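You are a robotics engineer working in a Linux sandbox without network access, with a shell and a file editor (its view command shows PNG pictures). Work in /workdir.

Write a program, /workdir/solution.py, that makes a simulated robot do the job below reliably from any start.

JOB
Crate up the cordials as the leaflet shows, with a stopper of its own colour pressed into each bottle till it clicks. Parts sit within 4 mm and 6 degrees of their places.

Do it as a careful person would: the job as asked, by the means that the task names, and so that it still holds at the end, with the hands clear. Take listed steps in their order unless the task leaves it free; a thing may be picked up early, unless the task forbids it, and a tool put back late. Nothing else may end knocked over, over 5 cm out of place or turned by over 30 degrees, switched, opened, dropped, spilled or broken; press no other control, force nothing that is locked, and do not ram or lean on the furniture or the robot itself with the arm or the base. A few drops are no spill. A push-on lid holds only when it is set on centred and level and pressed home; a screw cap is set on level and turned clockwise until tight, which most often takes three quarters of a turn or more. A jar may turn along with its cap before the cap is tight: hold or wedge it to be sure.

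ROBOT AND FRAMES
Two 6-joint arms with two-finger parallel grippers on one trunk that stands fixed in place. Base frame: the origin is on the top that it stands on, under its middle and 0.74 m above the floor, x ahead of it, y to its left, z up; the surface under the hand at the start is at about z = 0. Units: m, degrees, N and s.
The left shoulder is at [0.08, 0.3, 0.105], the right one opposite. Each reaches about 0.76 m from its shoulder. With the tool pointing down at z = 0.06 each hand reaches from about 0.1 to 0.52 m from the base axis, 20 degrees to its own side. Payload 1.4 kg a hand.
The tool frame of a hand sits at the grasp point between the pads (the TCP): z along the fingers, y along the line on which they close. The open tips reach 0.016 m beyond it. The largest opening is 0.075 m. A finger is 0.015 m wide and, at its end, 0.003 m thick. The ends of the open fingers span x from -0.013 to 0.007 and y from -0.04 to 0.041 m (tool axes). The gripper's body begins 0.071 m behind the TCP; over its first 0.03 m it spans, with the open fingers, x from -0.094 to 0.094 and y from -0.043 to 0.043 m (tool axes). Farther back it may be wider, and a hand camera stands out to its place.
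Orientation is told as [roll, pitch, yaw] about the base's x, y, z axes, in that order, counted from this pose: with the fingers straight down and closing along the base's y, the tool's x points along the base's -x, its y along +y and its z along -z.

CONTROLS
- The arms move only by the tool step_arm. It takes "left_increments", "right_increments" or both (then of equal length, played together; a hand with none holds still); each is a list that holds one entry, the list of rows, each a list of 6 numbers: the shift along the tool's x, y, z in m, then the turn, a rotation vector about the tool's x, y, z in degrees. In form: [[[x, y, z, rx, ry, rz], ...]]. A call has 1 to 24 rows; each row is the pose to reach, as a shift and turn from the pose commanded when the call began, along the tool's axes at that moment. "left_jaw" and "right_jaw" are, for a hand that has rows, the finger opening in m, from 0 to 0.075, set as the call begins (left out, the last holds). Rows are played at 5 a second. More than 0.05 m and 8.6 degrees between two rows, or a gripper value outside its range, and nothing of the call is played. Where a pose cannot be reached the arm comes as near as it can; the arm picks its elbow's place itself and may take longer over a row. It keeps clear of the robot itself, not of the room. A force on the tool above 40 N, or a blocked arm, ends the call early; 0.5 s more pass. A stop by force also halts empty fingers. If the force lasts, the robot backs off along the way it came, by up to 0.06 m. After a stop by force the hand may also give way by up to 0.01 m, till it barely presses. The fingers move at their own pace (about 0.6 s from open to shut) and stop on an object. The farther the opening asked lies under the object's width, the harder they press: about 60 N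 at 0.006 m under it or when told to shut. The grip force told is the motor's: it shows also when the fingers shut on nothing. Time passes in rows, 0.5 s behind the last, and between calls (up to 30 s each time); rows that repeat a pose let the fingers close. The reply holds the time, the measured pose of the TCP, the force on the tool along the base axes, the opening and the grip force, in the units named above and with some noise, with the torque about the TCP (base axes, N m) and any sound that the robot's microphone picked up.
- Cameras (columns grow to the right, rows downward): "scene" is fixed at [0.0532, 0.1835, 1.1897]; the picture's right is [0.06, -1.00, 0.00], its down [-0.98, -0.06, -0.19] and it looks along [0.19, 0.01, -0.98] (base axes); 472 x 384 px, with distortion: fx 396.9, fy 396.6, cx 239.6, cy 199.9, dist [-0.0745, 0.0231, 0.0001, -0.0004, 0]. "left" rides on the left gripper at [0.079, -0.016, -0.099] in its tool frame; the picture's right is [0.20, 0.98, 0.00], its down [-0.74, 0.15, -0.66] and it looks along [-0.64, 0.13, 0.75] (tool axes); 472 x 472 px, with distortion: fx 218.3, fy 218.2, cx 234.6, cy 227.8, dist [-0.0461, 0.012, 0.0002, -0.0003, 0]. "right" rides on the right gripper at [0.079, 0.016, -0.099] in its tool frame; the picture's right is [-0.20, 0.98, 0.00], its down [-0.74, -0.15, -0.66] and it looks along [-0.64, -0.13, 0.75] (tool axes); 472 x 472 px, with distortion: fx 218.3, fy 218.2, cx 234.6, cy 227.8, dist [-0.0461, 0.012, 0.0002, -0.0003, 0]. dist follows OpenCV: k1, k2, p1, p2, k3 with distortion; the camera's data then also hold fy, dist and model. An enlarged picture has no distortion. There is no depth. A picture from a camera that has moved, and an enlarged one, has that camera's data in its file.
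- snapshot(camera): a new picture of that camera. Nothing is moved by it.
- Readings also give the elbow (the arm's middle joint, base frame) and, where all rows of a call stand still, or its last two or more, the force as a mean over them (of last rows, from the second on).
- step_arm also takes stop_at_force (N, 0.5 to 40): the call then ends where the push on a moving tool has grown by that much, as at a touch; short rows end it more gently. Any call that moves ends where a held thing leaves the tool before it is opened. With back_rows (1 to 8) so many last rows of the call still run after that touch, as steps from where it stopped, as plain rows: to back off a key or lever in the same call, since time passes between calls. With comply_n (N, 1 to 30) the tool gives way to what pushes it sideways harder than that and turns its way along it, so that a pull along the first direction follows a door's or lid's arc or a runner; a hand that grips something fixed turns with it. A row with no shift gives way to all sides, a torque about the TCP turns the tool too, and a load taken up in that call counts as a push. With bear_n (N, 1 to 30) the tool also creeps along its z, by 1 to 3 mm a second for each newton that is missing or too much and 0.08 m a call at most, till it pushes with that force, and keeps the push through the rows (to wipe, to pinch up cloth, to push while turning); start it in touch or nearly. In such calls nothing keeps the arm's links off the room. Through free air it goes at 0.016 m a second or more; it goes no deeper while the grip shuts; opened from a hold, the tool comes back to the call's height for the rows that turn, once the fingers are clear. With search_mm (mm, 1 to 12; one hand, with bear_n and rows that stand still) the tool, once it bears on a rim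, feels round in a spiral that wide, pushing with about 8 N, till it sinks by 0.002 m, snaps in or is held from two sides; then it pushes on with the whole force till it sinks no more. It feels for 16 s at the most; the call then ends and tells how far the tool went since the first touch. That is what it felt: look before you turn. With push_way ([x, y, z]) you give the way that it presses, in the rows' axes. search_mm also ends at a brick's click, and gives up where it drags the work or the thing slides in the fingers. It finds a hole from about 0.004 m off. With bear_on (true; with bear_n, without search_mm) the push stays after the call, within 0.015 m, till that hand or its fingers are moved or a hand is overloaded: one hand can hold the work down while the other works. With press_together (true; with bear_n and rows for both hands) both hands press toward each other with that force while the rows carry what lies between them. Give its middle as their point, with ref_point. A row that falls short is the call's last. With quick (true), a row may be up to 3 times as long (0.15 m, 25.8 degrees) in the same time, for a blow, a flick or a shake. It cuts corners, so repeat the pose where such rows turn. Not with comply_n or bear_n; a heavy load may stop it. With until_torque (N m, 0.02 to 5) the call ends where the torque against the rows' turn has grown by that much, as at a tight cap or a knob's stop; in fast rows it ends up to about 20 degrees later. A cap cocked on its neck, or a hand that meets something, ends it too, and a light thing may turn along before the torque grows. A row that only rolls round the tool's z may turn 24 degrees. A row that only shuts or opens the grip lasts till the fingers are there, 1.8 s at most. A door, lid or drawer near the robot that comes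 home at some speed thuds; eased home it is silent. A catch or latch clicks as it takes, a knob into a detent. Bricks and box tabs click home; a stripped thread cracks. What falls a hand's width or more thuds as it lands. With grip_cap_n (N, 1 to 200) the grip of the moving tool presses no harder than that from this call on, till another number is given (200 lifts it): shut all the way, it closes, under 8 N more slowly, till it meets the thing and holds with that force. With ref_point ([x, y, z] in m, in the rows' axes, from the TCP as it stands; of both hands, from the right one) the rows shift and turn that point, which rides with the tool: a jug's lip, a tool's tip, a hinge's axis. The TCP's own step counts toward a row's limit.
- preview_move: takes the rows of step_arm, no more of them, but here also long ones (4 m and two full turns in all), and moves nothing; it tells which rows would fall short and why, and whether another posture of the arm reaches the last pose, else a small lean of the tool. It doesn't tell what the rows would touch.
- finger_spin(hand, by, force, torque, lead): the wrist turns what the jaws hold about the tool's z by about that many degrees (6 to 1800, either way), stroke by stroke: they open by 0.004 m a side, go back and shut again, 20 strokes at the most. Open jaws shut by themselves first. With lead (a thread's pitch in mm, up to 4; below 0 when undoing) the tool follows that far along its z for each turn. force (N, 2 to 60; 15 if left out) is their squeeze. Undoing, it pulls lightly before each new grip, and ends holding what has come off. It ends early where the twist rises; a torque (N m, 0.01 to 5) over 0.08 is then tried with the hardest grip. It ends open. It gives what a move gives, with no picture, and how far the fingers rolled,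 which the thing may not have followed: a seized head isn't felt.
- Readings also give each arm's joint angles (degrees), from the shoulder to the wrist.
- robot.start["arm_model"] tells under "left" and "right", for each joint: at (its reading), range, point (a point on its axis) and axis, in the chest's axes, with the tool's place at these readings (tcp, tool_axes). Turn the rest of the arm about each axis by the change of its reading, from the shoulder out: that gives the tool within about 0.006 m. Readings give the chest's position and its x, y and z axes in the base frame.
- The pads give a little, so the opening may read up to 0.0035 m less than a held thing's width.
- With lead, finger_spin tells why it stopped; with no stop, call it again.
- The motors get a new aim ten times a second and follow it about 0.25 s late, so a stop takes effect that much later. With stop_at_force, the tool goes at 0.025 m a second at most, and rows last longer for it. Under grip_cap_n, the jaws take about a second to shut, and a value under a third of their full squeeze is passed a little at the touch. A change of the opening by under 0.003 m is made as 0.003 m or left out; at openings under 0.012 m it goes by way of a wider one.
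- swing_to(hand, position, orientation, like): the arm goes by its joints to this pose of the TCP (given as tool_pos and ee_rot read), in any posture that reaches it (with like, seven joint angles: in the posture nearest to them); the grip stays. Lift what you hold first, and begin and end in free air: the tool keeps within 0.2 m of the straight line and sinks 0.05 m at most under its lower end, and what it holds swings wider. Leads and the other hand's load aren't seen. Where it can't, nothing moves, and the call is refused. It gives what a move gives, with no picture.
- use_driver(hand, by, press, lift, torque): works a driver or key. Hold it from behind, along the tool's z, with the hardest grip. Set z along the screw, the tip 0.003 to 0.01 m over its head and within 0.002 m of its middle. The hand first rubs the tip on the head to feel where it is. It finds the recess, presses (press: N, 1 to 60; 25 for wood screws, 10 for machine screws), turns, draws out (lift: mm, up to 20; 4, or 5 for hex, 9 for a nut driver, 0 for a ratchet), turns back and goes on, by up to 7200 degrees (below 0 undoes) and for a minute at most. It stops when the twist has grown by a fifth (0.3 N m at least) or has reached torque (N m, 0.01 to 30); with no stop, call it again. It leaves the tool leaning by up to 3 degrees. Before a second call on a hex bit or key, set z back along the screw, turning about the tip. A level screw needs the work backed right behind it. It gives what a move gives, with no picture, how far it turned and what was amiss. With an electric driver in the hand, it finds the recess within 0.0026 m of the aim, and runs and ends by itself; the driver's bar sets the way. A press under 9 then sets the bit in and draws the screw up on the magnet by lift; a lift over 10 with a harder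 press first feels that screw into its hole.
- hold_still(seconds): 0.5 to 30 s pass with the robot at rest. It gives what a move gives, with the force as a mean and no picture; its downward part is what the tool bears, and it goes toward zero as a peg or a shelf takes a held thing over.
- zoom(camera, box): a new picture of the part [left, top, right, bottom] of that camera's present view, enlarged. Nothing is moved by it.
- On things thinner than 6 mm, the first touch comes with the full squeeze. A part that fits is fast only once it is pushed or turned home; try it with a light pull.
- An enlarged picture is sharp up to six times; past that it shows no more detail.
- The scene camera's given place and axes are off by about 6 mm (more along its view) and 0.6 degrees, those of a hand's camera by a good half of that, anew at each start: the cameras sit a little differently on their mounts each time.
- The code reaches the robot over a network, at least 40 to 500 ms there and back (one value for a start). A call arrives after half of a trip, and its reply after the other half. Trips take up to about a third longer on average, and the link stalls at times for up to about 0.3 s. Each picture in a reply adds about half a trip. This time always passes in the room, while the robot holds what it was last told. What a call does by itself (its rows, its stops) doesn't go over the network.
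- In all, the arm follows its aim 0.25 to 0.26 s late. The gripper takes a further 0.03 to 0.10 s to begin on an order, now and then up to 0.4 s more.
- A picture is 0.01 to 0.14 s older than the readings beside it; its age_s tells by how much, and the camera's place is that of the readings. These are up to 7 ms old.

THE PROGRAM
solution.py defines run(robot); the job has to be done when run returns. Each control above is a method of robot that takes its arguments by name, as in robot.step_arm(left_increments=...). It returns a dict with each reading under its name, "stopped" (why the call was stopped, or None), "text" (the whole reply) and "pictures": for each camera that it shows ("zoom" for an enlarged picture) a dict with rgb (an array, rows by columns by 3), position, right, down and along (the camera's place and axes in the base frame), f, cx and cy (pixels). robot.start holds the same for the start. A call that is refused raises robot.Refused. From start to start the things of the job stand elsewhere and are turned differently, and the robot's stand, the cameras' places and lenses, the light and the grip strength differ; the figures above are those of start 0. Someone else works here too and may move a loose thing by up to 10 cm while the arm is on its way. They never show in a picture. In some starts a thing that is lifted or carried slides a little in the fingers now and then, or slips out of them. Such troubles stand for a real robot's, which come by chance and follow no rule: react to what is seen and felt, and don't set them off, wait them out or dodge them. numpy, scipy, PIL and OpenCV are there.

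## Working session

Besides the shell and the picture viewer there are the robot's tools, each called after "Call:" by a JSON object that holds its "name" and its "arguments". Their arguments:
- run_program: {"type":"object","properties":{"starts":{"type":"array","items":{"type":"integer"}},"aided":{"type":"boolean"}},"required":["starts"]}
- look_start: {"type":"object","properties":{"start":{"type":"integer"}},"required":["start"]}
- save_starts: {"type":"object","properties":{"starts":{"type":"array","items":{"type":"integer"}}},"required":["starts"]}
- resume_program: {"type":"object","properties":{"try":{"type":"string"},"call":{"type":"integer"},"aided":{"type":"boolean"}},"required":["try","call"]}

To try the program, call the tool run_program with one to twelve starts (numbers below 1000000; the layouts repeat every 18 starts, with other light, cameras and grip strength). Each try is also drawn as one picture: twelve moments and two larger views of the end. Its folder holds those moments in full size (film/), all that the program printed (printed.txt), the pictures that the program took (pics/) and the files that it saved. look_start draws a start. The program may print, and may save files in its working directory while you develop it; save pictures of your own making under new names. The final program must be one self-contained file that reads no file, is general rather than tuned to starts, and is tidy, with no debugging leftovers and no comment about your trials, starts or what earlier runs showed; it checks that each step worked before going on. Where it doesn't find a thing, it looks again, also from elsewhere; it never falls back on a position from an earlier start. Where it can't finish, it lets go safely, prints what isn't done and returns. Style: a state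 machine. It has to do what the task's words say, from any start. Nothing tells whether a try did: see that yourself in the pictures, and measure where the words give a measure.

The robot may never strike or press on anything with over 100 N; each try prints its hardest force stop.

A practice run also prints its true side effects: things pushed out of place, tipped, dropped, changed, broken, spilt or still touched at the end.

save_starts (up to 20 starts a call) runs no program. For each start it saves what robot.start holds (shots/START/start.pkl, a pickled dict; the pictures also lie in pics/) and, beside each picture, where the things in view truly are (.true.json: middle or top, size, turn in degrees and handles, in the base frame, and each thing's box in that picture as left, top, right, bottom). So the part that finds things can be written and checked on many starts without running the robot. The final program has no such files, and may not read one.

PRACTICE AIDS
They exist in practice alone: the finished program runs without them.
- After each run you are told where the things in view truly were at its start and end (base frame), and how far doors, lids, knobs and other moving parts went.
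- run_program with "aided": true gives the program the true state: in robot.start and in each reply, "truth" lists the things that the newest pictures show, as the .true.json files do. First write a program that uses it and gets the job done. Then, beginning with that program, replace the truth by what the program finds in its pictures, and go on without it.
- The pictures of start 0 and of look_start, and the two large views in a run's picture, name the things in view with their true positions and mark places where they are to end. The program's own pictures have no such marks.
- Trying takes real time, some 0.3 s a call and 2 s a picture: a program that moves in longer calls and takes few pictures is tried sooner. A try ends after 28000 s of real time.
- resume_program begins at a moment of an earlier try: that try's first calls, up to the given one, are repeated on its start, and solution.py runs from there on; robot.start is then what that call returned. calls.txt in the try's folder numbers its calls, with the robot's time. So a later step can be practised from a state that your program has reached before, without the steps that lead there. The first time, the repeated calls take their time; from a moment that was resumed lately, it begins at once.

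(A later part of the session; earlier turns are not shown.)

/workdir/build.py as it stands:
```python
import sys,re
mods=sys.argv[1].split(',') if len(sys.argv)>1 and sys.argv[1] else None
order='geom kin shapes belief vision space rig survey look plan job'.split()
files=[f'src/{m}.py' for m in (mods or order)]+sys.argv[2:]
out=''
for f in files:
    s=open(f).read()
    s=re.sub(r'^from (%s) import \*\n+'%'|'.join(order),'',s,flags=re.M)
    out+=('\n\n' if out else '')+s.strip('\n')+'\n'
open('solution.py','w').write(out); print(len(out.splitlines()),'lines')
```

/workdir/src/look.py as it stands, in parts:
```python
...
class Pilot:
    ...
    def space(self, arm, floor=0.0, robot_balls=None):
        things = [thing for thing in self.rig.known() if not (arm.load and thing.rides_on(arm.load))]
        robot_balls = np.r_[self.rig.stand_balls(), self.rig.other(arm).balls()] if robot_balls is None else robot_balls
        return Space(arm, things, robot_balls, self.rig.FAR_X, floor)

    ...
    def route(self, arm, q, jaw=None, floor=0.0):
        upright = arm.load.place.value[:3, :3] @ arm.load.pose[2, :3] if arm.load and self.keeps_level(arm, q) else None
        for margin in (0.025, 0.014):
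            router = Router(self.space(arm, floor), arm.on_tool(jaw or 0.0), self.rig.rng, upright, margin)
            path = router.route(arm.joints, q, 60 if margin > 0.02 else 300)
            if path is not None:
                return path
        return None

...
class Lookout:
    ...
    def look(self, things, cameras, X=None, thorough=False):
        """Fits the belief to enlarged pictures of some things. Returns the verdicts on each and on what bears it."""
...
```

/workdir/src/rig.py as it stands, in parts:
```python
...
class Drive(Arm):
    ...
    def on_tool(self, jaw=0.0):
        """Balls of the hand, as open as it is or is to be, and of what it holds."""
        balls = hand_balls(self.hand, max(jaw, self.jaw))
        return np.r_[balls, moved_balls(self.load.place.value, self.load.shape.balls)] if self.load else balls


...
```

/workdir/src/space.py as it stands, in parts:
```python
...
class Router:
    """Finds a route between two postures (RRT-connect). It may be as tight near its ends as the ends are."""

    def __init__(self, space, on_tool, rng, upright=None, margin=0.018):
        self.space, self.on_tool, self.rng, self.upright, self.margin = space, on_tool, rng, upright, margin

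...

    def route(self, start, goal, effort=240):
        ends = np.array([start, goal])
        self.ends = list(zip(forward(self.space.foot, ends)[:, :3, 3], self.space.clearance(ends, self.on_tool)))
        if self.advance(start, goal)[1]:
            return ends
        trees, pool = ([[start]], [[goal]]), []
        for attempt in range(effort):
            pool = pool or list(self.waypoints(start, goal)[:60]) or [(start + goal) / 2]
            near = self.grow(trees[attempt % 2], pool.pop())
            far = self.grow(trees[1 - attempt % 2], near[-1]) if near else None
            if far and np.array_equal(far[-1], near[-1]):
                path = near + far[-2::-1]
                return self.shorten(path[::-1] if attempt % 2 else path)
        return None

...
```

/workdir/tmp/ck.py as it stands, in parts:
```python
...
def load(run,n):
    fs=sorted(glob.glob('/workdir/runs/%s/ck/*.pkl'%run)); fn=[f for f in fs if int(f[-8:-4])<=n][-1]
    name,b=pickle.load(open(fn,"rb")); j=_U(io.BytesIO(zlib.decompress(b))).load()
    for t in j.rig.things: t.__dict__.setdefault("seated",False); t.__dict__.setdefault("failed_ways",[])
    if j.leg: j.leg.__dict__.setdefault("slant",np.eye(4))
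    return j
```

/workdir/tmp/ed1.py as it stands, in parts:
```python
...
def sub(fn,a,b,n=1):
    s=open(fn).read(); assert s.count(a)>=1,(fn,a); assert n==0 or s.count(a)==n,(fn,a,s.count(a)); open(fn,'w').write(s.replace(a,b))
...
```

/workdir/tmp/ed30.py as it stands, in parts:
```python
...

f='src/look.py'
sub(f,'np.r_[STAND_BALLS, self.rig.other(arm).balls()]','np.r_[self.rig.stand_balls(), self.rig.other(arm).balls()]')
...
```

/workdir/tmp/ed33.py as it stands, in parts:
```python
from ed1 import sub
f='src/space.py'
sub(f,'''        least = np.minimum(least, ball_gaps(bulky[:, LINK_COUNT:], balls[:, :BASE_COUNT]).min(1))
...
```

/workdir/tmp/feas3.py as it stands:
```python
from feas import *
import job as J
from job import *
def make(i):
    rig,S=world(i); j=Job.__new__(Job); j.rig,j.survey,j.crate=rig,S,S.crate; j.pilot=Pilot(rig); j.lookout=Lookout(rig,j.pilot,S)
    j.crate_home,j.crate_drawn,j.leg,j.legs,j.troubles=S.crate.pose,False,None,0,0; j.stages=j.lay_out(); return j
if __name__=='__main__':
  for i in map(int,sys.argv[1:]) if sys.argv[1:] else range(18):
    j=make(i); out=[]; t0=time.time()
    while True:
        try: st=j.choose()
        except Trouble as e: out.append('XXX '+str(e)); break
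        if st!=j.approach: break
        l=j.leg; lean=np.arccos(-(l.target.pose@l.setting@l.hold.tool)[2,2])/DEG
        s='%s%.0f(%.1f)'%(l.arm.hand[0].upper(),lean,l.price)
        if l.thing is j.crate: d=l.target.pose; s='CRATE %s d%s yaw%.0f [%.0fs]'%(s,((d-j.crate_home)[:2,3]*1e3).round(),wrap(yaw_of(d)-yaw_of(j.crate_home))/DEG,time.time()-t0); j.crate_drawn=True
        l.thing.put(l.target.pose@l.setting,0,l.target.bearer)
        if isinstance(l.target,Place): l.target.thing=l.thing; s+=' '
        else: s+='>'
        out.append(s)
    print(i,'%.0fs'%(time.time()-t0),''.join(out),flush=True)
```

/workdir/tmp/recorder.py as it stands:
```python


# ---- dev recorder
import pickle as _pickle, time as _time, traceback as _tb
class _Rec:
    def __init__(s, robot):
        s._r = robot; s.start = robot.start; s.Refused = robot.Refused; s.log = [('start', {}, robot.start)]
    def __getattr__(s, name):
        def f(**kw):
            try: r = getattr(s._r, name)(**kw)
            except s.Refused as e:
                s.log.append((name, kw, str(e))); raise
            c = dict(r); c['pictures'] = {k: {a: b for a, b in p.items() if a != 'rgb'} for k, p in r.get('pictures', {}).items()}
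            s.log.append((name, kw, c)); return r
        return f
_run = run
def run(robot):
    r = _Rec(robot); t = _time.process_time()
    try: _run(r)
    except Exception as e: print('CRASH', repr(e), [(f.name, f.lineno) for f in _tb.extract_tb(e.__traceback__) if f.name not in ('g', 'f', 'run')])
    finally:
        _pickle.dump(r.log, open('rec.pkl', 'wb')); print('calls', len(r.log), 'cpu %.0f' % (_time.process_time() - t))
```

```bash
cd /workdir && cat > tmp/ed34.py <<'E'
from ed1 import sub
f='src/look.py'
sub(f,'''        for margin in (0.025, 0.014):
            router = Router(self.space(arm, floor), arm.on_tool(jaw or 0.0), self.rig.rng, upright, margin)
            path = router.route(arm.joints, q, 60 if margin > 0.02 else 300)
            if path is not None:
                return path
''','''        for margin, effort in ((0.025, 60), (0.014, 300), (0.009, 700))[:2 if floor else 3]:
            router = Router(self.space(arm, floor), arm.on_tool(jaw or 0.0), self.rig.rng, upright, margin)
            path = router.route(arm.joints, q, effort)
            if path is not None:
                return path
            upright = upright if arm.load and arm.load.kind == "bottle" else None
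''')
sub('src/space.py','def route(self, start, goal, effort=240):','def route(self, start, goal, effort):')
sub('src/space.py','upright=None, margin=0.018):','upright, margin):')
E
./py tmp/ed34.py; (./py tmp/feas3.py 0 1 2 3 4 5 6 7 8 > tmp/f1.txt 2>&1 &  ./py tmp/feas3.py 9 10 11 12 13 14 15 16 17 > tmp/f2.txt 2>&1; wait); cat tmp/f1.txt tmp/f2.txt
```

```text
0 20s L20(0.4) CRATE L10(0.1) d[24.  0.] yaw12 [12s]>L36(4.9) L28(2.6) L36(0.6) L28(0.4) L28(0.4) L60(2.1) L36(1.2) L36(1.2) L44(1.1) L36(2.5) L28(0.4) L28(0.5) L20(1.8) L25(3.6) 
1 51s CRATE L36(0.8) d[-26.  26.] yaw12 [24s]>L44(4.8) CRATE R44(1.0) d[-26.  26.] yaw23 [45s]>L36(3.7) L28(2.5) L60(1.8) R60(1.8) R52(1.3) L52(1.3) L44(1.1) L44(1.1) L52(2.4) L52(2.2) R44(1.0) L44(1.2) L44(1.1) L36(0.7) 
2 14s L36(1.1) L44(2.6) L60(4.7) R36(0.6) R44(1.0) R36(0.8) R15(9.3)>R80(2.3) R44(1.1) R44(1.2) L36(0.8) R28(0.5) R44(2.1) L28(0.7) L36(0.8) R28(0.5) 
3 12s L28(1.6) L36(3.1) L28(1.9) R36(0.6) L44(1.0) L80(2.0) R44(1.0) R36(2.0) L80(2.3) R28(0.7) L36(0.8) L28(0.5) R28(0.4) L80(7.0) R36(0.7) 
4 10s R60(4.0) L36(1.5) L36(1.5) R36(0.6) R36(0.6) R36(0.9) R36(0.8) R44(1.1) R44(1.1) R28(0.6) L52(3.3) R28(0.4) R28(0.5) R55(5.9) R28(0.5) 
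5 12s CRATE L10(0.1) d[0. 0.] yaw12 [8s]>L20(0.4) L44(5.0) L28(2.4) L36(0.6) L44(1.0) L28(0.4) L60(2.0) L52(1.6) R52(4.6) L44(1.1) L25(4.3) R36(0.9) L36(1.5) L28(0.5) L28(0.5) 
6 10s L20(1.3) L20(1.1) L28(1.1) L36(0.6) L36(0.8) L36(1.2) L36(0.6) L36(1.1) L44(1.2) R52(2.0) L28(0.7) L28(0.9) R44(1.0) L44(1.4) L28(1.0) 
7 13s L36(2.4) L20(1.7) L20(1.3) L36(0.6) L52(2.0) L36(1.0) L28(0.4) L44(1.1) L60(2.2) L28(0.4) L28(0.6) L28(0.6) R52(2.0) L28(0.5) R102(10.9) 
8 7s L28(1.7) L52(3.8) L36(3.7) R44(1.0) R36(0.7) R36(0.7) R60(1.8) R80(2.1) R44(1.1) L52(2.2) L36(0.7) R28(0.5) R36(0.7) R28(0.5) R28(0.4) 
9 15s L28(4.9) L20(1.6) L28(2.2) L28(0.5) L36(0.8) L44(1.2) L28(0.4) L60(2.0) L44(1.2) L28(1.3) L10(5.4)>L28(0.5) L28(0.5) L28(0.6) L20(0.9) L28(0.5) 
10 7s L20(0.7) L36(2.3) L28(1.4) R36(0.7) L36(0.7) L60(1.8) R28(0.6) L80(2.1) L80(2.1) R36(1.3) L28(0.7) L28(0.6) R28(0.5) R28(0.5) L28(0.4) 
11 7s L20(0.5) L28(1.3) L20(1.3) L44(1.0) R44(1.2) R36(0.7) L36(0.7) L44(1.1) L52(1.6) L28(0.7) L28(0.6) L28(0.5) L28(0.5) L28(0.4) L44(1.1) 
12 27s CRATE R10(0.1) d[  0. -37.] yaw-12 [14s]>R28(1.3) R28(0.9) R28(0.9) R28(0.5) R36(0.8) R36(1.2) R28(0.4) R36(1.1) R36(1.4) R28(0.5) R28(1.3) R28(0.7) R28(0.4) R28(0.6) L102(10.6) 
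13 37s CRATE R10(0.1) d[ 0. 37.] yaw-23 [26s]>L52(3.3) L36(1.5) L28(1.1) R44(1.0) R28(0.6) R28(0.4) L52(1.3) L80(2.0) L80(2.0) R36(1.1) R28(2.0) R28(0.6) R36(0.8) R28(0.6) L36(0.9) 
14 14s L28(1.5) L28(1.7) L28(1.8) R36(0.6) L44(1.0) L36(0.7) R44(1.0) R36(2.0) L44(1.1) R36(0.7) L36(1.0) L28(0.5) R90(6.5) R44(1.5) L28(0.6) 
15 10s L28(0.7) R28(1.0) R28(1.0) R36(0.6) R36(0.7) R36(0.8) R36(0.7) R44(1.1) R36(1.2) L36(1.1) L36(0.7) R36(1.0) L28(0.5) R28(0.5) R28(0.5) 
16 18s L44(1.5) CRATE R0(0.0) d[24.  0.] yaw-12 [10s]>L44(2.3) R36(1.5) R36(0.6) R36(0.7) R36(0.7) R36(0.7) R36(1.2) R44(1.1) R44(2.5) R28(0.5) R28(0.5) R28(0.5) R28(0.4) R28(0.4) 
17 31s CRATE R36(0.8) d[-37.   0.] yaw23 [20s]>R44(2.5) R44(1.9) R28(1.2) R52(1.3) R52(1.4) R36(1.3) R44(1.2) R44(1.1) R36(1.1) R44(1.0) R44(1.1) R36(0.7) R44(1.5) R36(4.0) R28(0.4) 
```

```bash
cd /workdir && ./py build.py "" tmp/trace.py tmp/recorder.py && ./py -c "import solution"
```

```text
2659 lines
```

Call:
{"name": "run_program", "arguments": {"starts": [55,56,58,59,61,62,64,66,67,68,69,71], "aided": true}}

```text
start 55: the program ran to its end; ended at 829 s after 449 calls; force stops 0; side effects: none; picture: runs/021_start55/film.png
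truly, at the start (base frame, m): cordial crate middle [0.56, 0.034, 0.037], turned -166.0 degrees; long divider middle [0.406, 0.42, 0.055], turned -65.0 degrees; short divider middle [0.316, 0.378, 0.055], turned -65.0 degrees; short divider middle [0.361, 0.399, 0.055], turned -65.0 degrees; plum cordial bottle middle [0.263, -0.191, 0.083], turned -106.0 degrees; apple cordial bottle middle [0.568, -0.125, 0.083], turned 112.0 degrees; rhubarb cordial bottle middle [0.362, -0.265, 0.083], turned -24.0 degrees; rhubarb cordial bottle middle [0.373, 0.035, 0.083], turned -49.0 degrees; apple cordial bottle middle [0.131, -0.028, 0.083], turned -126.0 degrees; plum cordial bottle middle [0.481, -0.148, 0.083], turned 63.0 degrees; purple stopper middle [0.16, -0.277, 0.015], turned 21.0 degrees; yellow stopper middle [0.346, 0.221, 0.015], turned -139.0 degrees; pink stopper middle [0.129, 0.055, 0.015], turned 87.0 degrees; pink stopper middle [0.346, -0.083, 0.015], turned -52.0 degrees; yellow stopper middle [0.343, 0.165, 0.015], turned -177.0 degrees; purple stopper middle [0.391, 0.157, 0.015], turned 84.0 degrees
truly, at the end (base frame, m): cordial crate middle [0.539, 0.055, 0.037], turned -143.0 degrees; long divider middle [0.538, 0.055, 0.051], turned 37.0 degrees; short divider middle [0.515, 0.037, 0.051], turned -53.0 degrees; short divider middle [0.562, 0.073, 0.051], turned -53.0 degrees; apple cordial bottle middle [0.554, 0.032, 0.091], turned 130.0 degrees; rhubarb cordial bottle middle [0.368, -0.271, 0.083], turned -22.0 degrees; rhubarb cordial bottle middle [0.373, 0.035, 0.083], turned -49.0 degrees; apple cordial bottle middle [0.131, -0.028, 0.083], turned -126.0 degrees; plum cordial bottle middle [0.602, 0.067, 0.091], turned 87.0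 degrees; purple stopper middle [0.16, -0.277, 0.015], turned 21.0 degrees; yellow stopper middle [0.346, 0.221, 0.015], turned -139.0 degrees; pink stopper middle [0.129, 0.055, 0.015], turned 87.0 degrees; pink stopper middle [0.346, -0.083, 0.015], turned -52.0 degrees; yellow stopper middle [0.343, 0.165, 0.015], turned -177.0 degrees; purple stopper middle [0.391, 0.157, 0.015], turned 84.0 degrees; divider rack middle [0.362, 0.399, 0.013], turned -65.0 degrees
Trouble: the rhubarb bottle is not seen in the fingers.
Trouble: the rhubarb bottle is not seen in the fingers.
Trouble: the rhubarb bottle is not seen in the fingers.
Trouble: the rhubarb bottle is not seen in the fingers.
Trouble: the rhubarb bottle is not seen in the fingers.
Trouble: the rhubarb bottle is not seen in the fingers.
Trouble: the rhubarb bottle is not seen in the fingers.
Trouble: the rhubarb bottle is not seen in the fingers.
Trouble: the rhubarb bottle is not seen in the fingers.
Not done: rhubarb bottle, rhubarb bottle, apple bottle, plum bottle, plum stopper, apple stopper, rhubarb stopper, rhubarb stopper, apple stopper, plum stopper.
pictures 172 time 828.9 rss 286
calls 450 cpu 90

start 56: the program ran to its end; ended at 1386 s after 831 calls; force stops 0; side effects: none; picture: runs/021_start56/film.png
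truly, at the start (base frame, m): cordial crate middle [0.388, -0.073, 0.037], turned 99.0 degrees; long divider middle [0.439, 0.304, 0.055], turned -70.0 degrees; short divider middle [0.345, 0.269, 0.055], turned -70.0 degrees; short divider middle [0.392, 0.287, 0.055], turned -70.0 degrees; plum cordial bottle middle [0.346, -0.46, 0.083], turned 76.0 degrees; apple cordial bottle middle [0.576, -0.144, 0.083], turned -29.0 degrees; rhubarb cordial bottle middle [0.351, -0.255, 0.083], turned -6.0 degrees; rhubarb cordial bottle middle [0.25, -0.198, 0.026], turned 115.0 degrees; apple cordial bottle middle [0.448, -0.276, 0.083], turned -99.0 degrees; plum cordial bottle middle [0.141, -0.114, 0.083], turned 48.0 degrees; purple stopper middle [0.447, 0.088, 0.015], turned -89.0 degrees; yellow stopper middle [0.38, 0.087, 0.015], turned -172.0 degrees; pink stopper middle [0.57, 0.044, 0.015], turned 38.0 degrees; pink stopper middle [0.325, 0.082, 0.015], turned 136.0 degrees; yellow stopper middle [0.185, -0.017, 0.015], turned 134.0 degrees; purple stopper middle [0.13, 0.105, 0.015], turned 98.0 degrees
truly, at the end (base frame, m): cordial crate middle [0.388, -0.073, 0.037], turned 99.0 degrees; long divider middle [0.387, -0.073, 0.051], turned -81.0 degrees; short divider middle [0.383, -0.044, 0.051], turned 7.0 degrees; short divider middle [0.393, -0.102, 0.051], turned 8.0 degrees; plum cordial bottle middle [0.367, -0.135, 0.091], turned 167.0 degrees; apple cordial bottle middle [0.417, -0.069, 0.091], turned 5.0 degrees; rhubarb cordial bottle middle [0.427, -0.125, 0.091], turned 42.0 degrees; rhubarb cordial bottle middle [0.348, -0.018, 0.091], turned -162.0 degrees; apple cordial bottle middle [0.357, -0.076, 0.091], turned -41.0 degrees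; plum cordial bottle middle [0.409, -0.009, 0.091], turned 22.0 degrees; purple stopper middle [0.409, -0.009, 0.174], turned -76.0 degrees; yellow stopper middle [0.357, -0.076, 0.174], turned -157.0 degrees; pink stopper middle [0.427, -0.125, 0.174], turned 18.0 degrees; pink stopper middle [0.348, -0.018, 0.174], turned 134.0 degrees; yellow stopper middle [0.417, -0.069, 0.174], turned 146.0 degrees; purple stopper middle [0.367, -0.135, 0.174], turned 60.0 degrees
The crate is packed and all bottles are stoppered.
pictures 311 time 1385.2 rss 280
calls 832 cpu 103

start 58: the program ran to its end; ended at 1468 s after 875 calls; force stops 0; side effects: none; picture: runs/021_start58/film.png
truly, at the start (base frame, m): cordial crate middle [0.396, -0.118, 0.037], turned -123.0 degrees; long divider middle [0.496, 0.119, 0.055], turned -89.0 degrees; short divider middle [0.396, 0.117, 0.055], turned -89.0 degrees; short divider middle [0.446, 0.118, 0.055], turned -89.0 degrees; plum cordial bottle middle [0.224, -0.504, 0.083], turned -7.0 degrees; apple cordial bottle middle [0.396, -0.408, 0.083], turned -171.0 degrees; rhubarb cordial bottle middle [0.538, -0.524, 0.083], turned -10.0 degrees; rhubarb cordial bottle middle [0.544, -0.403, 0.083], turned 116.0 degrees; apple cordial bottle middle [0.232, -0.422, 0.083], turned -37.0 degrees; plum cordial bottle middle [0.341, -0.327, 0.083], turned 18.0 degrees; purple stopper middle [0.285, 0.116, 0.015], turned -33.0 degrees; yellow stopper middle [0.196, 0.044, 0.015], turned 91.0 degrees; pink stopper middle [0.164, -0.007, 0.015], turned 46.0 degrees; pink stopper middle [0.517, -0.325, 0.015], turned -89.0 degrees; yellow stopper middle [0.146, -0.236, 0.015], turned -139.0 degrees; purple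 stopper middle [0.539, -0.175, 0.015], turned 21.0 degrees
truly, at the end (base frame, m): cordial crate middle [0.399, -0.118, 0.037], turned -111.0 degrees; long divider middle [0.4, -0.118, 0.051], turned -111.0 degrees; short divider middle [0.39, -0.146, 0.051], turned 159.0 degrees; short divider middle [0.41, -0.091, 0.051], turned -21.0 degrees; plum cordial bottle middle [0.45, -0.073, 0.091], turned 101.0 degrees; apple cordial bottle middle [0.372, -0.108, 0.091], turned -125.0 degrees; rhubarb cordial bottle middle [0.394, -0.052, 0.091], turned 33.0 degrees; rhubarb cordial bottle middle [0.407, -0.185, 0.091], turned 171.0 degrees; apple cordial bottle middle [0.429, -0.129, 0.091], turned 38.0 degrees; plum cordial bottle middle [0.352, -0.163, 0.091], turned 44.0 degrees; purple stopper middle [0.352, -0.163, 0.174], turned -73.0 degrees; yellow stopper middle [0.372, -0.108, 0.174], turned 161.0 degrees; pink stopper middle [0.407, -0.185, 0.174], turned -6.0 degrees; pink stopper middle [0.394, -0.052, 0.174], turned -70.0 degrees; yellow stopper middle [0.429, -0.129, 0.174], turned -110.0 degrees; purple stopper middle [0.45, -0.073, 0.174], turned -1.0 degrees
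Trouble: the left arm has not arrived.
Trouble: the plum bottle is not seen in the fingers.
Trouble: the plum bottle is far off its target.
Trouble: the left arm was stopped.
Trouble: the left arm was stopped.
Trouble: the right arm was stopped.
The crate is packed and all bottles are stoppered.
pictures 314 time 1468.2 rss 282
calls 876 cpu 116

start 59: the program ran to its end; ended at 1519 s after 870 calls; force stops 0; side effects: none; picture: runs/021_start59/film.png
truly, at the start (base frame, m): cordial crate middle [0.417, 0.127, 0.037], turned 164.0 degrees; long divider middle [0.47, 0.355, 0.055], turned -112.0 degrees; short divider middle [0.378, 0.393, 0.055], turned -112.0 degrees; short divider middle [0.424, 0.374, 0.055], turned -112.0 degrees; plum cordial bottle middle [0.473, -0.309, 0.083], turned -156.0 degrees; apple cordial bottle middle [0.388, -0.205, 0.083], turned -22.0 degrees; rhubarb cordial bottle middle [0.64, 0.094, 0.083], turned -67.0 degrees; rhubarb cordial bottle middle [0.146, -0.051, 0.083], turned -148.0 degrees; apple cordial bottle middle [0.433, -0.121, 0.083], turned 167.0 degrees; plum cordial bottle middle [0.281, -0.131, 0.083], turned -23.0 degrees; purple stopper middle [0.243, -0.294, 0.015], turned -167.0 degrees; pink stopper middle [0.192, 0.155, 0.013], turned -66.0 degrees; pink stopper middle [0.565, -0.132, 0.015], turned 78.0 degrees; yellow stopper middle [0.265, 0.385, 0.015], turned 14.0 degrees; purple stopper middle [0.341, -0.058, 0.015], turned -147.0 degrees; divider rack middle [0.424, 0.374, 0.013], turned -112.0 degrees
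truly, at the end (base frame, m): cordial crate middle [0.419, 0.126, 0.037], turned 175.0 degrees; long divider middle [0.419, 0.126, 0.051], turned 175.0 degrees; short divider middle [0.449, 0.123, 0.051], turned 85.0 degrees; short divider middle [0.39, 0.128, 0.051], turned 85.0 degrees; plum cordial bottle middle [0.364, 0.16, 0.091], turned -87.0 degrees; apple cordial bottle middle [0.421, 0.155, 0.091], turned -10.0 degrees; rhubarb cordial bottle middle [0.481, 0.151, 0.091], turned -89.0 degrees; rhubarb cordial bottle middle [0.359, 0.101, 0.091], turned -110.0 degrees; apple cordial bottle middle [0.418, 0.096, 0.091], turned -171.0 degrees; plum cordial bottle middle [0.476, 0.091, 0.091], turned 12.0 degrees; purple stopper middle [0.476, 0.091, 0.174], turned -141.0 degrees; yellow stopper middle [0.418, 0.096, 0.174], turned 89.0 degrees; pink stopper middle [0.481, 0.151, 0.174], turned 47.0 degrees; pink stopper middle [0.359, 0.101, 0.174], turned 112.0 degrees; yellow stopper middle [0.421, 0.155, 0.174], turned -62.0 degrees; purple stopper middle [0.364, 0.16, 0.174], turned -154.0 degrees
Trouble: the right arm was stopped.
The crate is packed and all bottles are stoppered.
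pictures 324 time 1518.6 rss 280
calls 871 cpu 103

start 61: the program ran to its end; ended at 1800 s after 970 calls; force stops 0; side effects: none; picture: runs/021_start61/film.png
truly, at the start (base frame, m): cordial crate middle [0.404, 0.23, 0.037], turned -82.0 degrees; long divider middle [0.444, 0.498, 0.055], turned -72.0 degrees; short divider middle [0.349, 0.466, 0.055], turned -72.0 degrees; short divider middle [0.397, 0.482, 0.055], turned -72.0 degrees; plum cordial bottle middle [0.233, -0.008, 0.083], turned 68.0 degrees; apple cordial bottle middle [0.379, -0.222, 0.083], turned 143.0 degrees; rhubarb cordial bottle middle [0.238, -0.188, 0.083], turned 157.0 degrees; rhubarb cordial bottle middle [0.648, 0.084, 0.083], turned -101.0 degrees; apple cordial bottle middle [0.106, -0.063, 0.083], turned 142.0 degrees; plum cordial bottle middle [0.361, -0.024, 0.083], turned 83.0 degrees; yellow stopper middle [0.345, 0.052, 0.015], turned -94.0 degrees; pink stopper middle [0.17, 0.077, 0.015], turned -168.0 degrees; pink stopper middle [0.294, 0.166, 0.013], turned -83.0 degrees; yellow stopper middle [0.556, 0.066, 0.015], turned 112.0 degrees; purple stopper middle [0.554, 0.136, 0.015], turned -116.0 degrees; stopper block middle [0.25, 0.22, 0.009], turned -91.0 degrees
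truly, at the end (base frame, m): cordial crate middle [0.404, 0.23, 0.037], turned -82.0 degrees; long divider middle [0.404, 0.23, 0.051], turned 98.0 degrees; short divider middle [0.4, 0.259, 0.051], turned -172.0 degrees; short divider middle [0.408, 0.201, 0.051], turned -172.0 degrees; plum cordial bottle middle [0.424, 0.293, 0.091], turned 104.0 degrees; apple cordial bottle middle [0.435, 0.233, 0.091], turned 172.0 degrees; rhubarb cordial bottle middle [0.442, 0.175, 0.091], turned -148.0 degrees; rhubarb cordial bottle middle [0.368, 0.285, 0.091], turned -112.0 degrees; apple cordial bottle middle [0.376, 0.227, 0.091], turned -171.0 degrees; plum cordial bottle middle [0.384, 0.166, 0.091], turned 114.0 degrees; purple stopper middle [0.384, 0.166, 0.174], turned 100.0 degrees; yellow stopper middle [0.435, 0.233, 0.174], turned -55.0 degrees; pink stopper middle [0.442, 0.175, 0.174], turned -175.0 degrees; pink stopper middle [0.368, 0.285, 0.174], turned -111.0 degrees; yellow stopper middle [0.376, 0.227, 0.174], turned 100.0 degrees; purple stopper middle [0.424, 0.293, 0.174], turned -126.0 degrees
Trouble: the short divider is not between the fingers.
Trouble: the left arm was stopped.
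Trouble: the rhubarb stopper is not where it was.
The crate is packed and all bottles are stoppered.
pictures 379 time 1799.4 rss 319
calls 971 cpu 124

start 62: the program ran to its end; ended at 1437 s after 848 calls; force stops 0; side effects: none; picture: runs/021_start62/film.png
truly, at the start (base frame, m): cordial crate middle [0.417, -0.04, 0.037], turned -9.0 degrees; long divider middle [0.259, 0.196, 0.055], turned -29.0 degrees; short divider middle [0.211, 0.108, 0.055], turned -29.0 degrees; short divider middle [0.235, 0.152, 0.055], turned -29.0 degrees; plum cordial bottle middle [0.688, -0.363, 0.083], turned 151.0 degrees; apple cordial bottle middle [0.751, -0.147, 0.083], turned -147.0 degrees; rhubarb cordial bottle middle [0.329, -0.441, 0.083], turned 147.0 degrees; rhubarb cordial bottle middle [0.532, -0.182, 0.083], turned -38.0 degrees; apple cordial bottle middle [0.514, -0.324, 0.083], turned 99.0 degrees; plum cordial bottle middle [0.435, -0.473, 0.083], turned 157.0 degrees; purple stopper middle [0.461, -0.218, 0.015], turned 114.0 degrees; yellow stopper middle [0.202, -0.021, 0.015], turned -39.0 degrees; pink stopper middle [0.334, -0.304, 0.015], turned 130.0 degrees; pink stopper middle [0.586, 0.023, 0.015], turned 50.0 degrees; yellow stopper middle [0.114, -0.095, 0.015], turned -4.0 degrees; purple stopper middle [0.159, 0.025, 0.015], turned 16.0 degrees
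truly, at the end (base frame, m): cordial crate middle [0.418, -0.04, 0.037], turned -9.0 degrees; long divider middle [0.419, -0.039, 0.051], turned -9.0 degrees; short divider middle [0.448, -0.044, 0.051], turned -97.0 degrees; short divider middle [0.39, -0.035, 0.051], turned -100.0 degrees; plum cordial bottle middle [0.473, -0.077, 0.091], turned -169.0 degrees; apple cordial bottle middle [0.414, -0.067, 0.091], turned -105.0 degrees; rhubarb cordial bottle middle [0.357, -0.058, 0.091], turned -151.0 degrees; rhubarb cordial bottle middle [0.481, -0.018, 0.091], turned -16.0 degrees; apple cordial bottle middle [0.424, -0.011, 0.091], turned 135.0 degrees; plum cordial bottle middle [0.365, -0.001, 0.091], turned -146.0 degrees; purple stopper middle [0.473, -0.077, 0.174], turned 133.0 degrees; yellow stopper middle [0.414, -0.067, 0.174], turned -80.0 degrees; pink stopper middle [0.357, -0.058, 0.174], turned 158.0 degrees; pink stopper middle [0.481, -0.018, 0.174], turned 80.0 degrees; yellow stopper middle [0.424, -0.011, 0.174], turned 44.0 degrees; purple stopper middle [0.365, -0.001, 0.174], turned -24.0 degrees
Trouble: the apple bottle does not sit right.
Trouble: the fingers do not get round the rhubarb stopper.
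The crate is packed and all bottles are stoppered.
pictures 323 time 1436.1 rss 276
calls 849 cpu 97

start 64: the program ran to its end; ended at 1479 s after 832 calls; force stops 0; side effects: none; picture: runs/021_start64/film.png
truly, at the start (base frame, m): cordial crate middle [0.365, 0.013, 0.037], turned -77.0 degrees; long divider middle [0.47, 0.29, 0.055], turned -70.0 degrees; short divider middle [0.376, 0.257, 0.055], turned -70.0 degrees; short divider middle [0.423, 0.274, 0.055], turned -70.0 degrees; plum cordial bottle middle [0.394, -0.242, 0.083], turned -8.0 degrees; apple cordial bottle middle [0.195, -0.207, 0.083], turned 33.0 degrees; rhubarb cordial bottle middle [0.58, -0.191, 0.083], turned 44.0 degrees; rhubarb cordial bottle middle [0.548, -0.28, 0.083], turned 84.0 degrees; apple cordial bottle middle [0.555, -0.103, 0.083], turned -150.0 degrees; plum cordial bottle middle [0.326, -0.374, 0.083], turned -40.0 degrees; purple stopper middle [0.241, -0.392, 0.015], turned 38.0 degrees; yellow stopper middle [0.21, 0.294, 0.015], turned -162.0 degrees; pink stopper middle [0.356, -0.127, 0.015], turned -91.0 degrees; pink stopper middle [0.158, 0.018, 0.015], turned -15.0 degrees; yellow stopper middle [0.285, -0.216, 0.015], turned 22.0 degrees; purple stopper middle [0.2, 0.22, 0.015], turned 21.0 degrees
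truly, at the end (base frame, m): cordial crate middle [0.365, 0.013, 0.037], turned -77.0 degrees; long divider middle [0.365, 0.012, 0.051], turned -77.0 degrees; short divider middle [0.359, 0.041, 0.051], turned 12.0 degrees; short divider middle [0.372, -0.016, 0.051], turned 13.0 degrees; plum cordial bottle middle [0.381, 0.074, 0.091], turned 16.0 degrees; apple cordial bottle middle [0.394, 0.019, 0.091], turned 62.0 degrees; rhubarb cordial bottle middle [0.322, 0.062, 0.091], turned 51.0 degrees; rhubarb cordial bottle middle [0.406, -0.037, 0.091], turned 101.0 degrees; apple cordial bottle middle [0.336, 0.004, 0.091], turned -129.0 degrees; plum cordial bottle middle [0.348, -0.051, 0.091], turned 11.0 degrees; purple stopper middle [0.348, -0.051, 0.174], turned 85.0 degrees; yellow stopper middle [0.336, 0.004, 0.174], turned 162.0 degrees; pink stopper middle [0.406, -0.037, 0.174], turned -146.0 degrees; pink stopper middle [0.322, 0.062, 0.174], turned 19.0 degrees; yellow stopper middle [0.394, 0.019, 0.174], turned 36.0 degrees; purple stopper middle [0.381, 0.074, 0.174], turned -65.0 degrees
Trouble: the left arm was stopped.
Trouble: the left arm was stopped.
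Trouble: the plum stopper is not where it was.
The crate is packed and all bottles are stoppered.
pictures 302 time 1478.6 rss 297
calls 833 cpu 93

start 66: the program ran to its end; ended at 1903 s after 1005 calls; force stops 0; side effects: none; picture: runs/021_start66/film.png
truly, at the start (base frame, m): cordial crate middle [0.377, -0.225, 0.037], turned -87.0 degrees; long divider middle [0.354, 0.048, 0.055], turned -125.0 degrees; short divider middle [0.272, 0.105, 0.055], turned -125.0 degrees; short divider middle [0.313, 0.076, 0.055], turned -125.0 degrees; plum cordial bottle middle [0.144, -0.551, 0.083], turned 117.0 degrees; apple cordial bottle middle [0.478, -0.523, 0.083], turned -128.0 degrees; rhubarb cordial bottle middle [0.369, -0.527, 0.083], turned 140.0 degrees; rhubarb cordial bottle middle [0.522, -0.408, 0.083], turned 143.0 degrees; apple cordial bottle middle [0.322, -0.405, 0.083], turned -10.0 degrees; plum cordial bottle middle [0.531, -0.231, 0.083], turned 128.0 degrees; purple stopper middle [0.251, -0.441, 0.015], turned 114.0 degrees; yellow stopper middle [0.503, -0.317, 0.015], turned 138.0 degrees; pink stopper middle [0.188, -0.157, 0.015], turned 124.0 degrees; pink stopper middle [0.375, -0.628, 0.015], turned -93.0 degrees; yellow stopper middle [0.148, -0.47, 0.015], turned 63.0 degrees; purple stopper middle [0.285, -0.178, 0.013], turned 30.0 degrees
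truly, at the end (base frame, m): cordial crate middle [0.382, -0.248, 0.037], turned -99.0 degrees; long divider middle [0.382, -0.248, 0.051], turned -100.0 degrees; short divider middle [0.377, -0.277, 0.051], turned 171.0 degrees; short divider middle [0.387, -0.219, 0.051], turned 172.0 degrees; plum cordial bottle middle [0.422, -0.194, 0.091], turned -166.0 degrees; apple cordial bottle middle [0.355, -0.243, 0.091], turned -75.0 degrees; rhubarb cordial bottle middle [0.362, -0.185, 0.091], turned -168.0 degrees; rhubarb cordial bottle middle [0.4, -0.31, 0.091], turned -173.0 degrees; apple cordial bottle middle [0.412, -0.251, 0.091], turned 42.0 degrees; plum cordial bottle middle [0.344, -0.302, 0.091], turned -160.0 degrees; purple stopper middle [0.422, -0.194, 0.174], turned 155.0 degrees; yellow stopper middle [0.355, -0.243, 0.174], turned 79.0 degrees; pink stopper middle [0.4, -0.31, 0.174], turned 103.0 degrees; pink stopper middle [0.362, -0.185, 0.174], turned -36.0 degrees; yellow stopper middle [0.412, -0.251, 0.174], turned 175.0 degrees; purple stopper middle [0.344, -0.302, 0.174], turned 3.0 degrees
The crate is packed and all bottles are stoppered.
pictures 424 time 1902.2 rss 342
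calls 1006 cpu 158

start 67: the program ran to its end; ended at 1538 s after 789 calls; force stops 0; side effects: none; picture: runs/021_start67/film.png
truly, at the start (base frame, m): cordial crate middle [0.397, -0.134, 0.037], turned -146.0 degrees; long divider middle [0.47, 0.193, 0.055], turned -75.0 degrees; short divider middle [0.374, 0.166, 0.055], turned -75.0 degrees; short divider middle [0.422, 0.18, 0.055], turned -75.0 degrees; plum cordial bottle middle [0.213, -0.38, 0.083], turned -65.0 degrees; apple cordial bottle middle [0.328, -0.516, 0.083], turned 115.0 degrees; rhubarb cordial bottle middle [0.465, -0.421, 0.083], turned -74.0 degrees; rhubarb cordial bottle middle [0.125, -0.168, 0.083], turned -145.0 degrees; apple cordial bottle middle [0.378, -0.306, 0.084], turned 174.0 degrees; plum cordial bottle middle [0.608, -0.272, 0.083], turned -121.0 degrees; purple stopper middle [0.315, 0.018, 0.015], turned 169.0 degrees; yellow stopper middle [0.2, 0.007, 0.015], turned 91.0 degrees; pink stopper middle [0.194, -0.151, 0.015], turned -12.0 degrees; pink stopper middle [0.269, 0.12, 0.015], turned -132.0 degrees; yellow stopper middle [0.177, -0.04, 0.015], turned 90.0 degrees; purple stopper middle [0.411, 0.022, 0.015], turned -61.0 degrees
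truly, at the end (base frame, m): cordial crate middle [0.399, -0.098, 0.037], turned -170.0 degrees; long divider middle [0.399, -0.098, 0.051], turned 11.0 degrees; short divider middle [0.428, -0.093, 0.051], turned -79.0 degrees; short divider middle [0.37, -0.104, 0.051], turned -79.0 degrees; plum cordial bottle middle [0.335, -0.082, 0.091], turned -16.0 degrees; apple cordial bottle middle [0.403, -0.127, 0.091], turned -173.0 degrees; rhubarb cordial bottle middle [0.346, -0.138, 0.091], turned -24.0 degrees; rhubarb cordial bottle middle [0.453, -0.06, 0.091], turned -106.0 degrees; apple cordial bottle middle [0.393, -0.07, 0.091], turned -171.0 degrees; plum cordial bottle middle [0.464, -0.115, 0.091], turned -107.0 degrees; purple stopper middle [0.464, -0.115, 0.174], turned -150.0 degrees; yellow stopper middle [0.403, -0.127, 0.174], turned 109.0 degrees; pink stopper middle [0.346, -0.138, 0.174], turned 7.0 degrees; pink stopper middle [0.453, -0.06, 0.174], turned -132.0 degrees; yellow stopper middle [0.393, -0.07, 0.174], turned 80.0 degrees; purple stopper middle [0.335, -0.082, 0.174], turned -29.0 degrees
The crate is packed and all bottles are stoppered.
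pictures 307 time 1536.9 rss 282
calls 790 cpu 137

start 68: the program ran to its end; ended at 1376 s after 767 calls; force stops 0; side effects: none; picture: runs/021_start68/film.png
truly, at the start (base frame, m): cordial crate middle [0.405, 0.014, 0.037], turned -92.0 degrees; long divider middle [0.44, 0.246, 0.055], turned -89.0 degrees; short divider middle [0.34, 0.245, 0.055], turned -89.0 degrees; short divider middle [0.39, 0.246, 0.055], turned -89.0 degrees; plum cordial bottle middle [0.177, -0.204, 0.083], turned -68.0 degrees; apple cordial bottle middle [0.375, -0.356, 0.083], turned 107.0 degrees; rhubarb cordial bottle middle [0.338, -0.185, 0.083], turned -89.0 degrees; rhubarb cordial bottle middle [0.24, -0.395, 0.083], turned 51.0 degrees; apple cordial bottle middle [0.142, -0.092, 0.083], turned -77.0 degrees; plum cordial bottle middle [0.552, -0.075, 0.083], turned 117.0 degrees; purple stopper middle [0.155, 0.086, 0.015], turned -143.0 degrees; yellow stopper middle [0.547, 0.023, 0.015], turned 52.0 degrees; pink stopper middle [0.23, 0.248, 0.015], turned -120.0 degrees; pink stopper middle [0.549, -0.168, 0.015], turned 145.0 degrees; yellow stopper middle [0.294, 0.067, 0.015], turned 106.0 degrees; purple stopper middle [0.277, 0.152, 0.013], turned 87.0 degrees
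truly, at the end (base frame, m): cordial crate middle [0.405, 0.014, 0.037], turned -92.0 degrees; long divider middle [0.406, 0.013, 0.051], turned -92.0 degrees; short divider middle [0.406, 0.042, 0.051], turned -2.0 degrees; short divider middle [0.404, -0.016, 0.051], turned -4.0 degrees; plum cordial bottle middle [0.438, 0.07, 0.091], turned -39.0 degrees; apple cordial bottle middle [0.376, 0.014, 0.091], turned 178.0 degrees; rhubarb cordial bottle middle [0.38, 0.073, 0.091], turned -71.0 degrees; rhubarb cordial bottle middle [0.434, -0.046, 0.091], turned 100.0 degrees; apple cordial bottle middle [0.435, 0.01, 0.091], turned -47.0 degrees; plum cordial bottle middle [0.375, -0.044, 0.091], turned 137.0 degrees; purple stopper middle [0.438, 0.07, 0.174], turned -118.0 degrees; yellow stopper middle [0.376, 0.014, 0.174], turned 91.0 degrees; pink stopper middle [0.38, 0.073, 0.174], turned 179.0 degrees; pink stopper middle [0.434, -0.046, 0.174], turned 163.0 degrees; yellow stopper middle [0.435, 0.01, 0.174], turned 66.0 degrees; purple stopper middle [0.375, -0.044, 0.174], turned 116.0 degrees
The crate is packed and all bottles are stoppered.
pictures 284 time 1375.9 rss 274
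calls 768 cpu 99

start 69: the program ran to its end; ended at 1384 s after 731 calls; force stops 0; side effects: none; picture: runs/021_start69/film.png
truly, at the start (base frame, m): cordial crate middle [0.359, -0.06, 0.037], turned -82.0 degrees; long divider middle [0.373, 0.167, 0.055], turned -93.0 degrees; short divider middle [0.273, 0.173, 0.055], turned -93.0 degrees; short divider middle [0.323, 0.17, 0.055], turned -93.0 degrees; plum cordial bottle middle [0.171, -0.433, 0.083], turned 121.0 degrees; apple cordial bottle middle [0.513, -0.332, 0.083], turned -147.0 degrees; rhubarb cordial bottle middle [0.463, -0.231, 0.083], turned 102.0 degrees; rhubarb cordial bottle middle [0.292, -0.49, 0.083], turned 29.0 degrees; apple cordial bottle middle [0.354, -0.293, 0.083], turned -166.0 degrees; plum cordial bottle middle [0.518, -0.147, 0.083], turned 113.0 degrees; purple stopper middle [0.535, -0.243, 0.015], turned 35.0 degrees; yellow stopper middle [0.439, 0.126, 0.015], turned 170.0 degrees; pink stopper middle [0.102, 0.054, 0.015], turned 142.0 degrees; pink stopper middle [0.245, -0.074, 0.015], turned 80.0 degrees; yellow stopper middle [0.262, -0.301, 0.015], turned 19.0 degrees; purple stopper middle [0.445, 0.076, 0.015], turned -92.0 degrees
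truly, at the end (base frame, m): cordial crate middle [0.359, -0.06, 0.037], turned -82.0 degrees; long divider middle [0.36, -0.06, 0.051], turned -81.0 degrees; short divider middle [0.364, -0.089, 0.051], turned -171.0 degrees; short divider middle [0.356, -0.031, 0.051], turned -171.0 degrees; plum cordial bottle middle [0.339, -0.121, 0.091], turned -136.0 degrees; apple cordial bottle middle [0.332, -0.063, 0.091], turned -91.0 degrees; rhubarb cordial bottle middle [0.321, -0.008, 0.091], turned 134.0 degrees; rhubarb cordial bottle middle [0.398, -0.112, 0.091], turned 127.0 degrees; apple cordial bottle middle [0.39, -0.054, 0.091], turned -109.0 degrees; plum cordial bottle middle [0.378, 0.002, 0.091], turned 138.0 degrees; purple stopper middle [0.339, -0.121, 0.174], turned 55.0 degrees; yellow stopper middle [0.39, -0.054, 0.174], turned 152.0 degrees; pink stopper middle [0.321, -0.008, 0.174], turned 175.0 degrees; pink stopper middle [0.398, -0.112, 0.174], turned 108.0 degrees; yellow stopper middle [0.332, -0.063, 0.174], turned 75.0 degrees; purple stopper middle [0.378, 0.002, 0.174], turned -32.0 degrees
The crate is packed and all bottles are stoppered.
pictures 296 time 1383.5 rss 291
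calls 732 cpu 93

start 71: the program ran to its end; ended at 1901 s after 809 calls; force stops 0; side effects: none; picture: runs/021_start71/film.png
truly, at the start (base frame, m): cordial crate middle [0.567, -0.205, 0.037], turned -59.0 degrees; long divider middle [0.351, 0.169, 0.055], turned -121.0 degrees; short divider middle [0.266, 0.221, 0.055], turned -121.0 degrees; short divider middle [0.308, 0.195, 0.055], turned -121.0 degrees; plum cordial bottle middle [0.178, -0.484, 0.083], turned 178.0 degrees; apple cordial bottle middle [0.439, -0.427, 0.083], turned -68.0 degrees; rhubarb cordial bottle middle [0.202, -0.411, 0.083], turned -9.0 degrees; rhubarb cordial bottle middle [0.319, -0.097, 0.083], turned 49.0 degrees; apple cordial bottle middle [0.34, -0.452, 0.083], turned 116.0 degrees; plum cordial bottle middle [0.165, -0.22, 0.083], turned 111.0 degrees; purple stopper middle [0.38, -0.261, 0.015], turned 145.0 degrees; yellow stopper middle [0.157, -0.043, 0.015], turned 24.0 degrees; pink stopper middle [0.405, -0.074, 0.015], turned 74.0 degrees; pink stopper middle [0.351, -0.353, 0.015], turned -63.0 degrees; yellow stopper middle [0.202, 0.026, 0.013], turned -72.0 degrees; purple stopper middle [0.407, -0.158, 0.015], turned 171.0 degrees
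truly, at the end (base frame, m): cordial crate middle [0.533, -0.206, 0.037], turned -36.0 degrees; long divider middle [0.533, -0.206, 0.051], turned 143.0 degrees; short divider middle [0.557, -0.223, 0.051], turned -127.0 degrees; short divider middle [0.509, -0.188, 0.051], turned -127.0 degrees; plum cordial bottle middle [0.563, -0.263, 0.091], turned -158.0 degrees; apple cordial bottle middle [0.515, -0.229, 0.091], turned -32.0 degrees; rhubarb cordial bottle middle [0.469, -0.192, 0.091], turned 43.0 degrees; rhubarb cordial bottle middle [0.598, -0.217, 0.091], turned 28.0 degrees; apple cordial bottle middle [0.551, -0.181, 0.091], turned 170.0 degrees; plum cordial bottle middle [0.504, -0.147, 0.091], turned 97.0 degrees; purple stopper middle [0.504, -0.147, 0.174], turned 139.0 degrees; yellow stopper middle [0.551, -0.181, 0.174], turned -28.0 degrees; pink stopper middle [0.469, -0.192, 0.174], turned 55.0 degrees; pink stopper middle [0.598, -0.217, 0.174], turned -44.0 degrees; yellow stopper middle [0.515, -0.229, 0.174], turned 96.0 degrees; purple stopper middle [0.563, -0.263, 0.174], turned -145.0 degrees
Trouble: no way to bring a apple stopper to its place.
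The crate is packed and all bottles are stoppered.
pictures 301 time 1899.6 rss 303
calls 810 cpu 224
```

```bash
cd /workdir; grep -n "TROUBLE" runs/021_start55/log.txt | head -3; n=$(grep "TROUBLE" runs/021_start55/log.txt | head -1 | awk '{print $1}'); ./lg 021_start55 $((n-18)) $((n+8)) | cut -c1-170
```

```text
468: 419  777s TROUBLE the rhubarb bottle is not seen in the fingers
474: 421  779s TROUBLE the rhubarb bottle is not seen in the fingers
480: 423  782s TROUBLE the rhubarb bottle is not seen in the fingers
 401 glide r miss [-0.2 -0.2 -0.4] h 0.1 push 3.7 F [-2. -1. -1.] jaw 26.7 tilt 0.1
 403 glide r miss [ 0.4 -0.1 0.2] push 0.0 F [-5. -2. -2.] jaw 55.8 tilt 0.3
 403 VERIFY
 406 fit right bottle n81 s0.79 err[-9.1 14.6 -1.9] tilt 0.4/0
 406 fit left bottle n56 s0.40 err[-8.2 15.3 -1.7] tilt 0.4/0
 406 fit scene bottle n39 s0.44 err[-9.5 14.7 -1.4] tilt 0.6/0
 406 CHOOSE
 406 APPROACH rhubarb bottle [ 354.8 -253.4 82.5] right lean 52 [ 0. 0. 153.] price 1.3 to [498.5 10.7 7.9]
 409 go right [ 6. -29. 26. -48. 4. 3.] miss [-1.2 1. 0.9]
 410 fit scene 0.62 0.53 0.60 0.46 0.38 0.47 0.42 0.54 0.45 0.51 0.42 0.39 0.63
 411 fit right 0.38 0.79 0.62 0.64 0.47 0.48 0.62
 412 go right [ 6. -31. 36. -56. 4. 3.] miss [-0.9 0. 1.4]
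 412 REACH
 413 fit right bottle n102 s0.71 err[-7.5 12.5 -0.5] tilt 0.1/0
 414 glide r miss [-0.2 -0.4 2.5] push 0.0 F [1. 0. 1.] jaw 55.8 tilt 0.6
 415 fit right bottle n110 s0.62 err[-6.6 11.8 -0.5] tilt 0.1/0
 416 glide r miss [-0. 0.5 -1.8] push 0.0 F [0. 1. 2.] jaw 55.8 tilt 0.2
 416 GRASP
 417 LIFT
 418 glide r miss [ 0.6 0.9 -0.6] h 18.4 push 0.0 F [-2. -0. -7.] jaw 25.5 tilt 0.4
 419 fit right bottle n105 s0.17 err[ 4.6 13.7 17.9] tilt 0.7/2 miss [-144.9 -262.7 18.4]
 419 NEG rhubarb bottle right seen 1.00 match -0.15 n105 s0.17 err[ 4.6 13.7 17.9] tilt 0.7/2
 419 TROUBLE the rhubarb bottle is not seen in the fingers
 419 RECOVER
 419 LIFT
 420 glide r miss [ 2. -0. 0.2] h 20.6 push 0.0 F [-2. 0. -7.] jaw 25.5 tilt 0.1
 421 fit right bottle n105 s0.17 err[ 4.9 14.3 17. ] tilt 0.6/2 miss [-143.6 -262.1 20.6]
 421 NEG rhubarb bottle right seen 1.00 match -0.13 n105 s0.17 err[ 4.9 14.3 17. ] tilt 0.6/2
 421 TROUBLE the rhubarb bottle is not seen in the fingers
 421 RECOVER
 421 LIFT
 422 glide r miss [ 2. -0.2 -0. ] h 22.6 push 0.0 F [-2. 1. -6.] jaw 25.5 tilt 0.0
 423 fit right bottle n105 s0.17 err[ 4.5 14.3 17.1] tilt 0.6/2 miss [-141.9 -262.1 22.7]
 423 NEG rhubarb bottle right seen 1.00 match -0.15 n105 s0.17 err[ 4.5 14.3 17.1] tilt 0.6/2
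 423 TROUBLE the rhubarb bottle is not seen in the fingers
 423 RECOVER
 423 LIFT
 424 glide r miss [ 1.2 -0.1 0.4] h 25.1 push 0.0 F [-1. 1. -6.] jaw 25.5 tilt 0.0
 425 fit right bottle n105 s0.17 err[ 4.5 14.4 17.6] tilt 0.7/2 miss [-141. -262. 25.2]
 425 NEG rhubarb bottle right seen 1.00 match -0.15 n105 s0.17 err[ 4.5 14.4 17.6] tilt 0.7/2
 425 TROUBLE the rhubarb bottle is not seen in the fingers
 425 RECOVER
 425 LIFT
 426 glide r miss [ 1.1 -0. 0.7] h 27.9 push 0.0 F [-3. 0. -6.] jaw 25.2 tilt 0.1
 427 fit right bottle n104 s0.17 err[ 4.2 14.3 17.6] tilt 0.6/2 miss [-140.2 -262. 28.1]
 427 NEG rhubarb bottle right seen 1.00 match -0.15 n104 s0.17 err[ 4.2 14.3 17.6] tilt 0.6/2
 427 TROUBLE the rhubarb bottle is not seen in the fingers
 427 RECOVER
 427 LIFT
```

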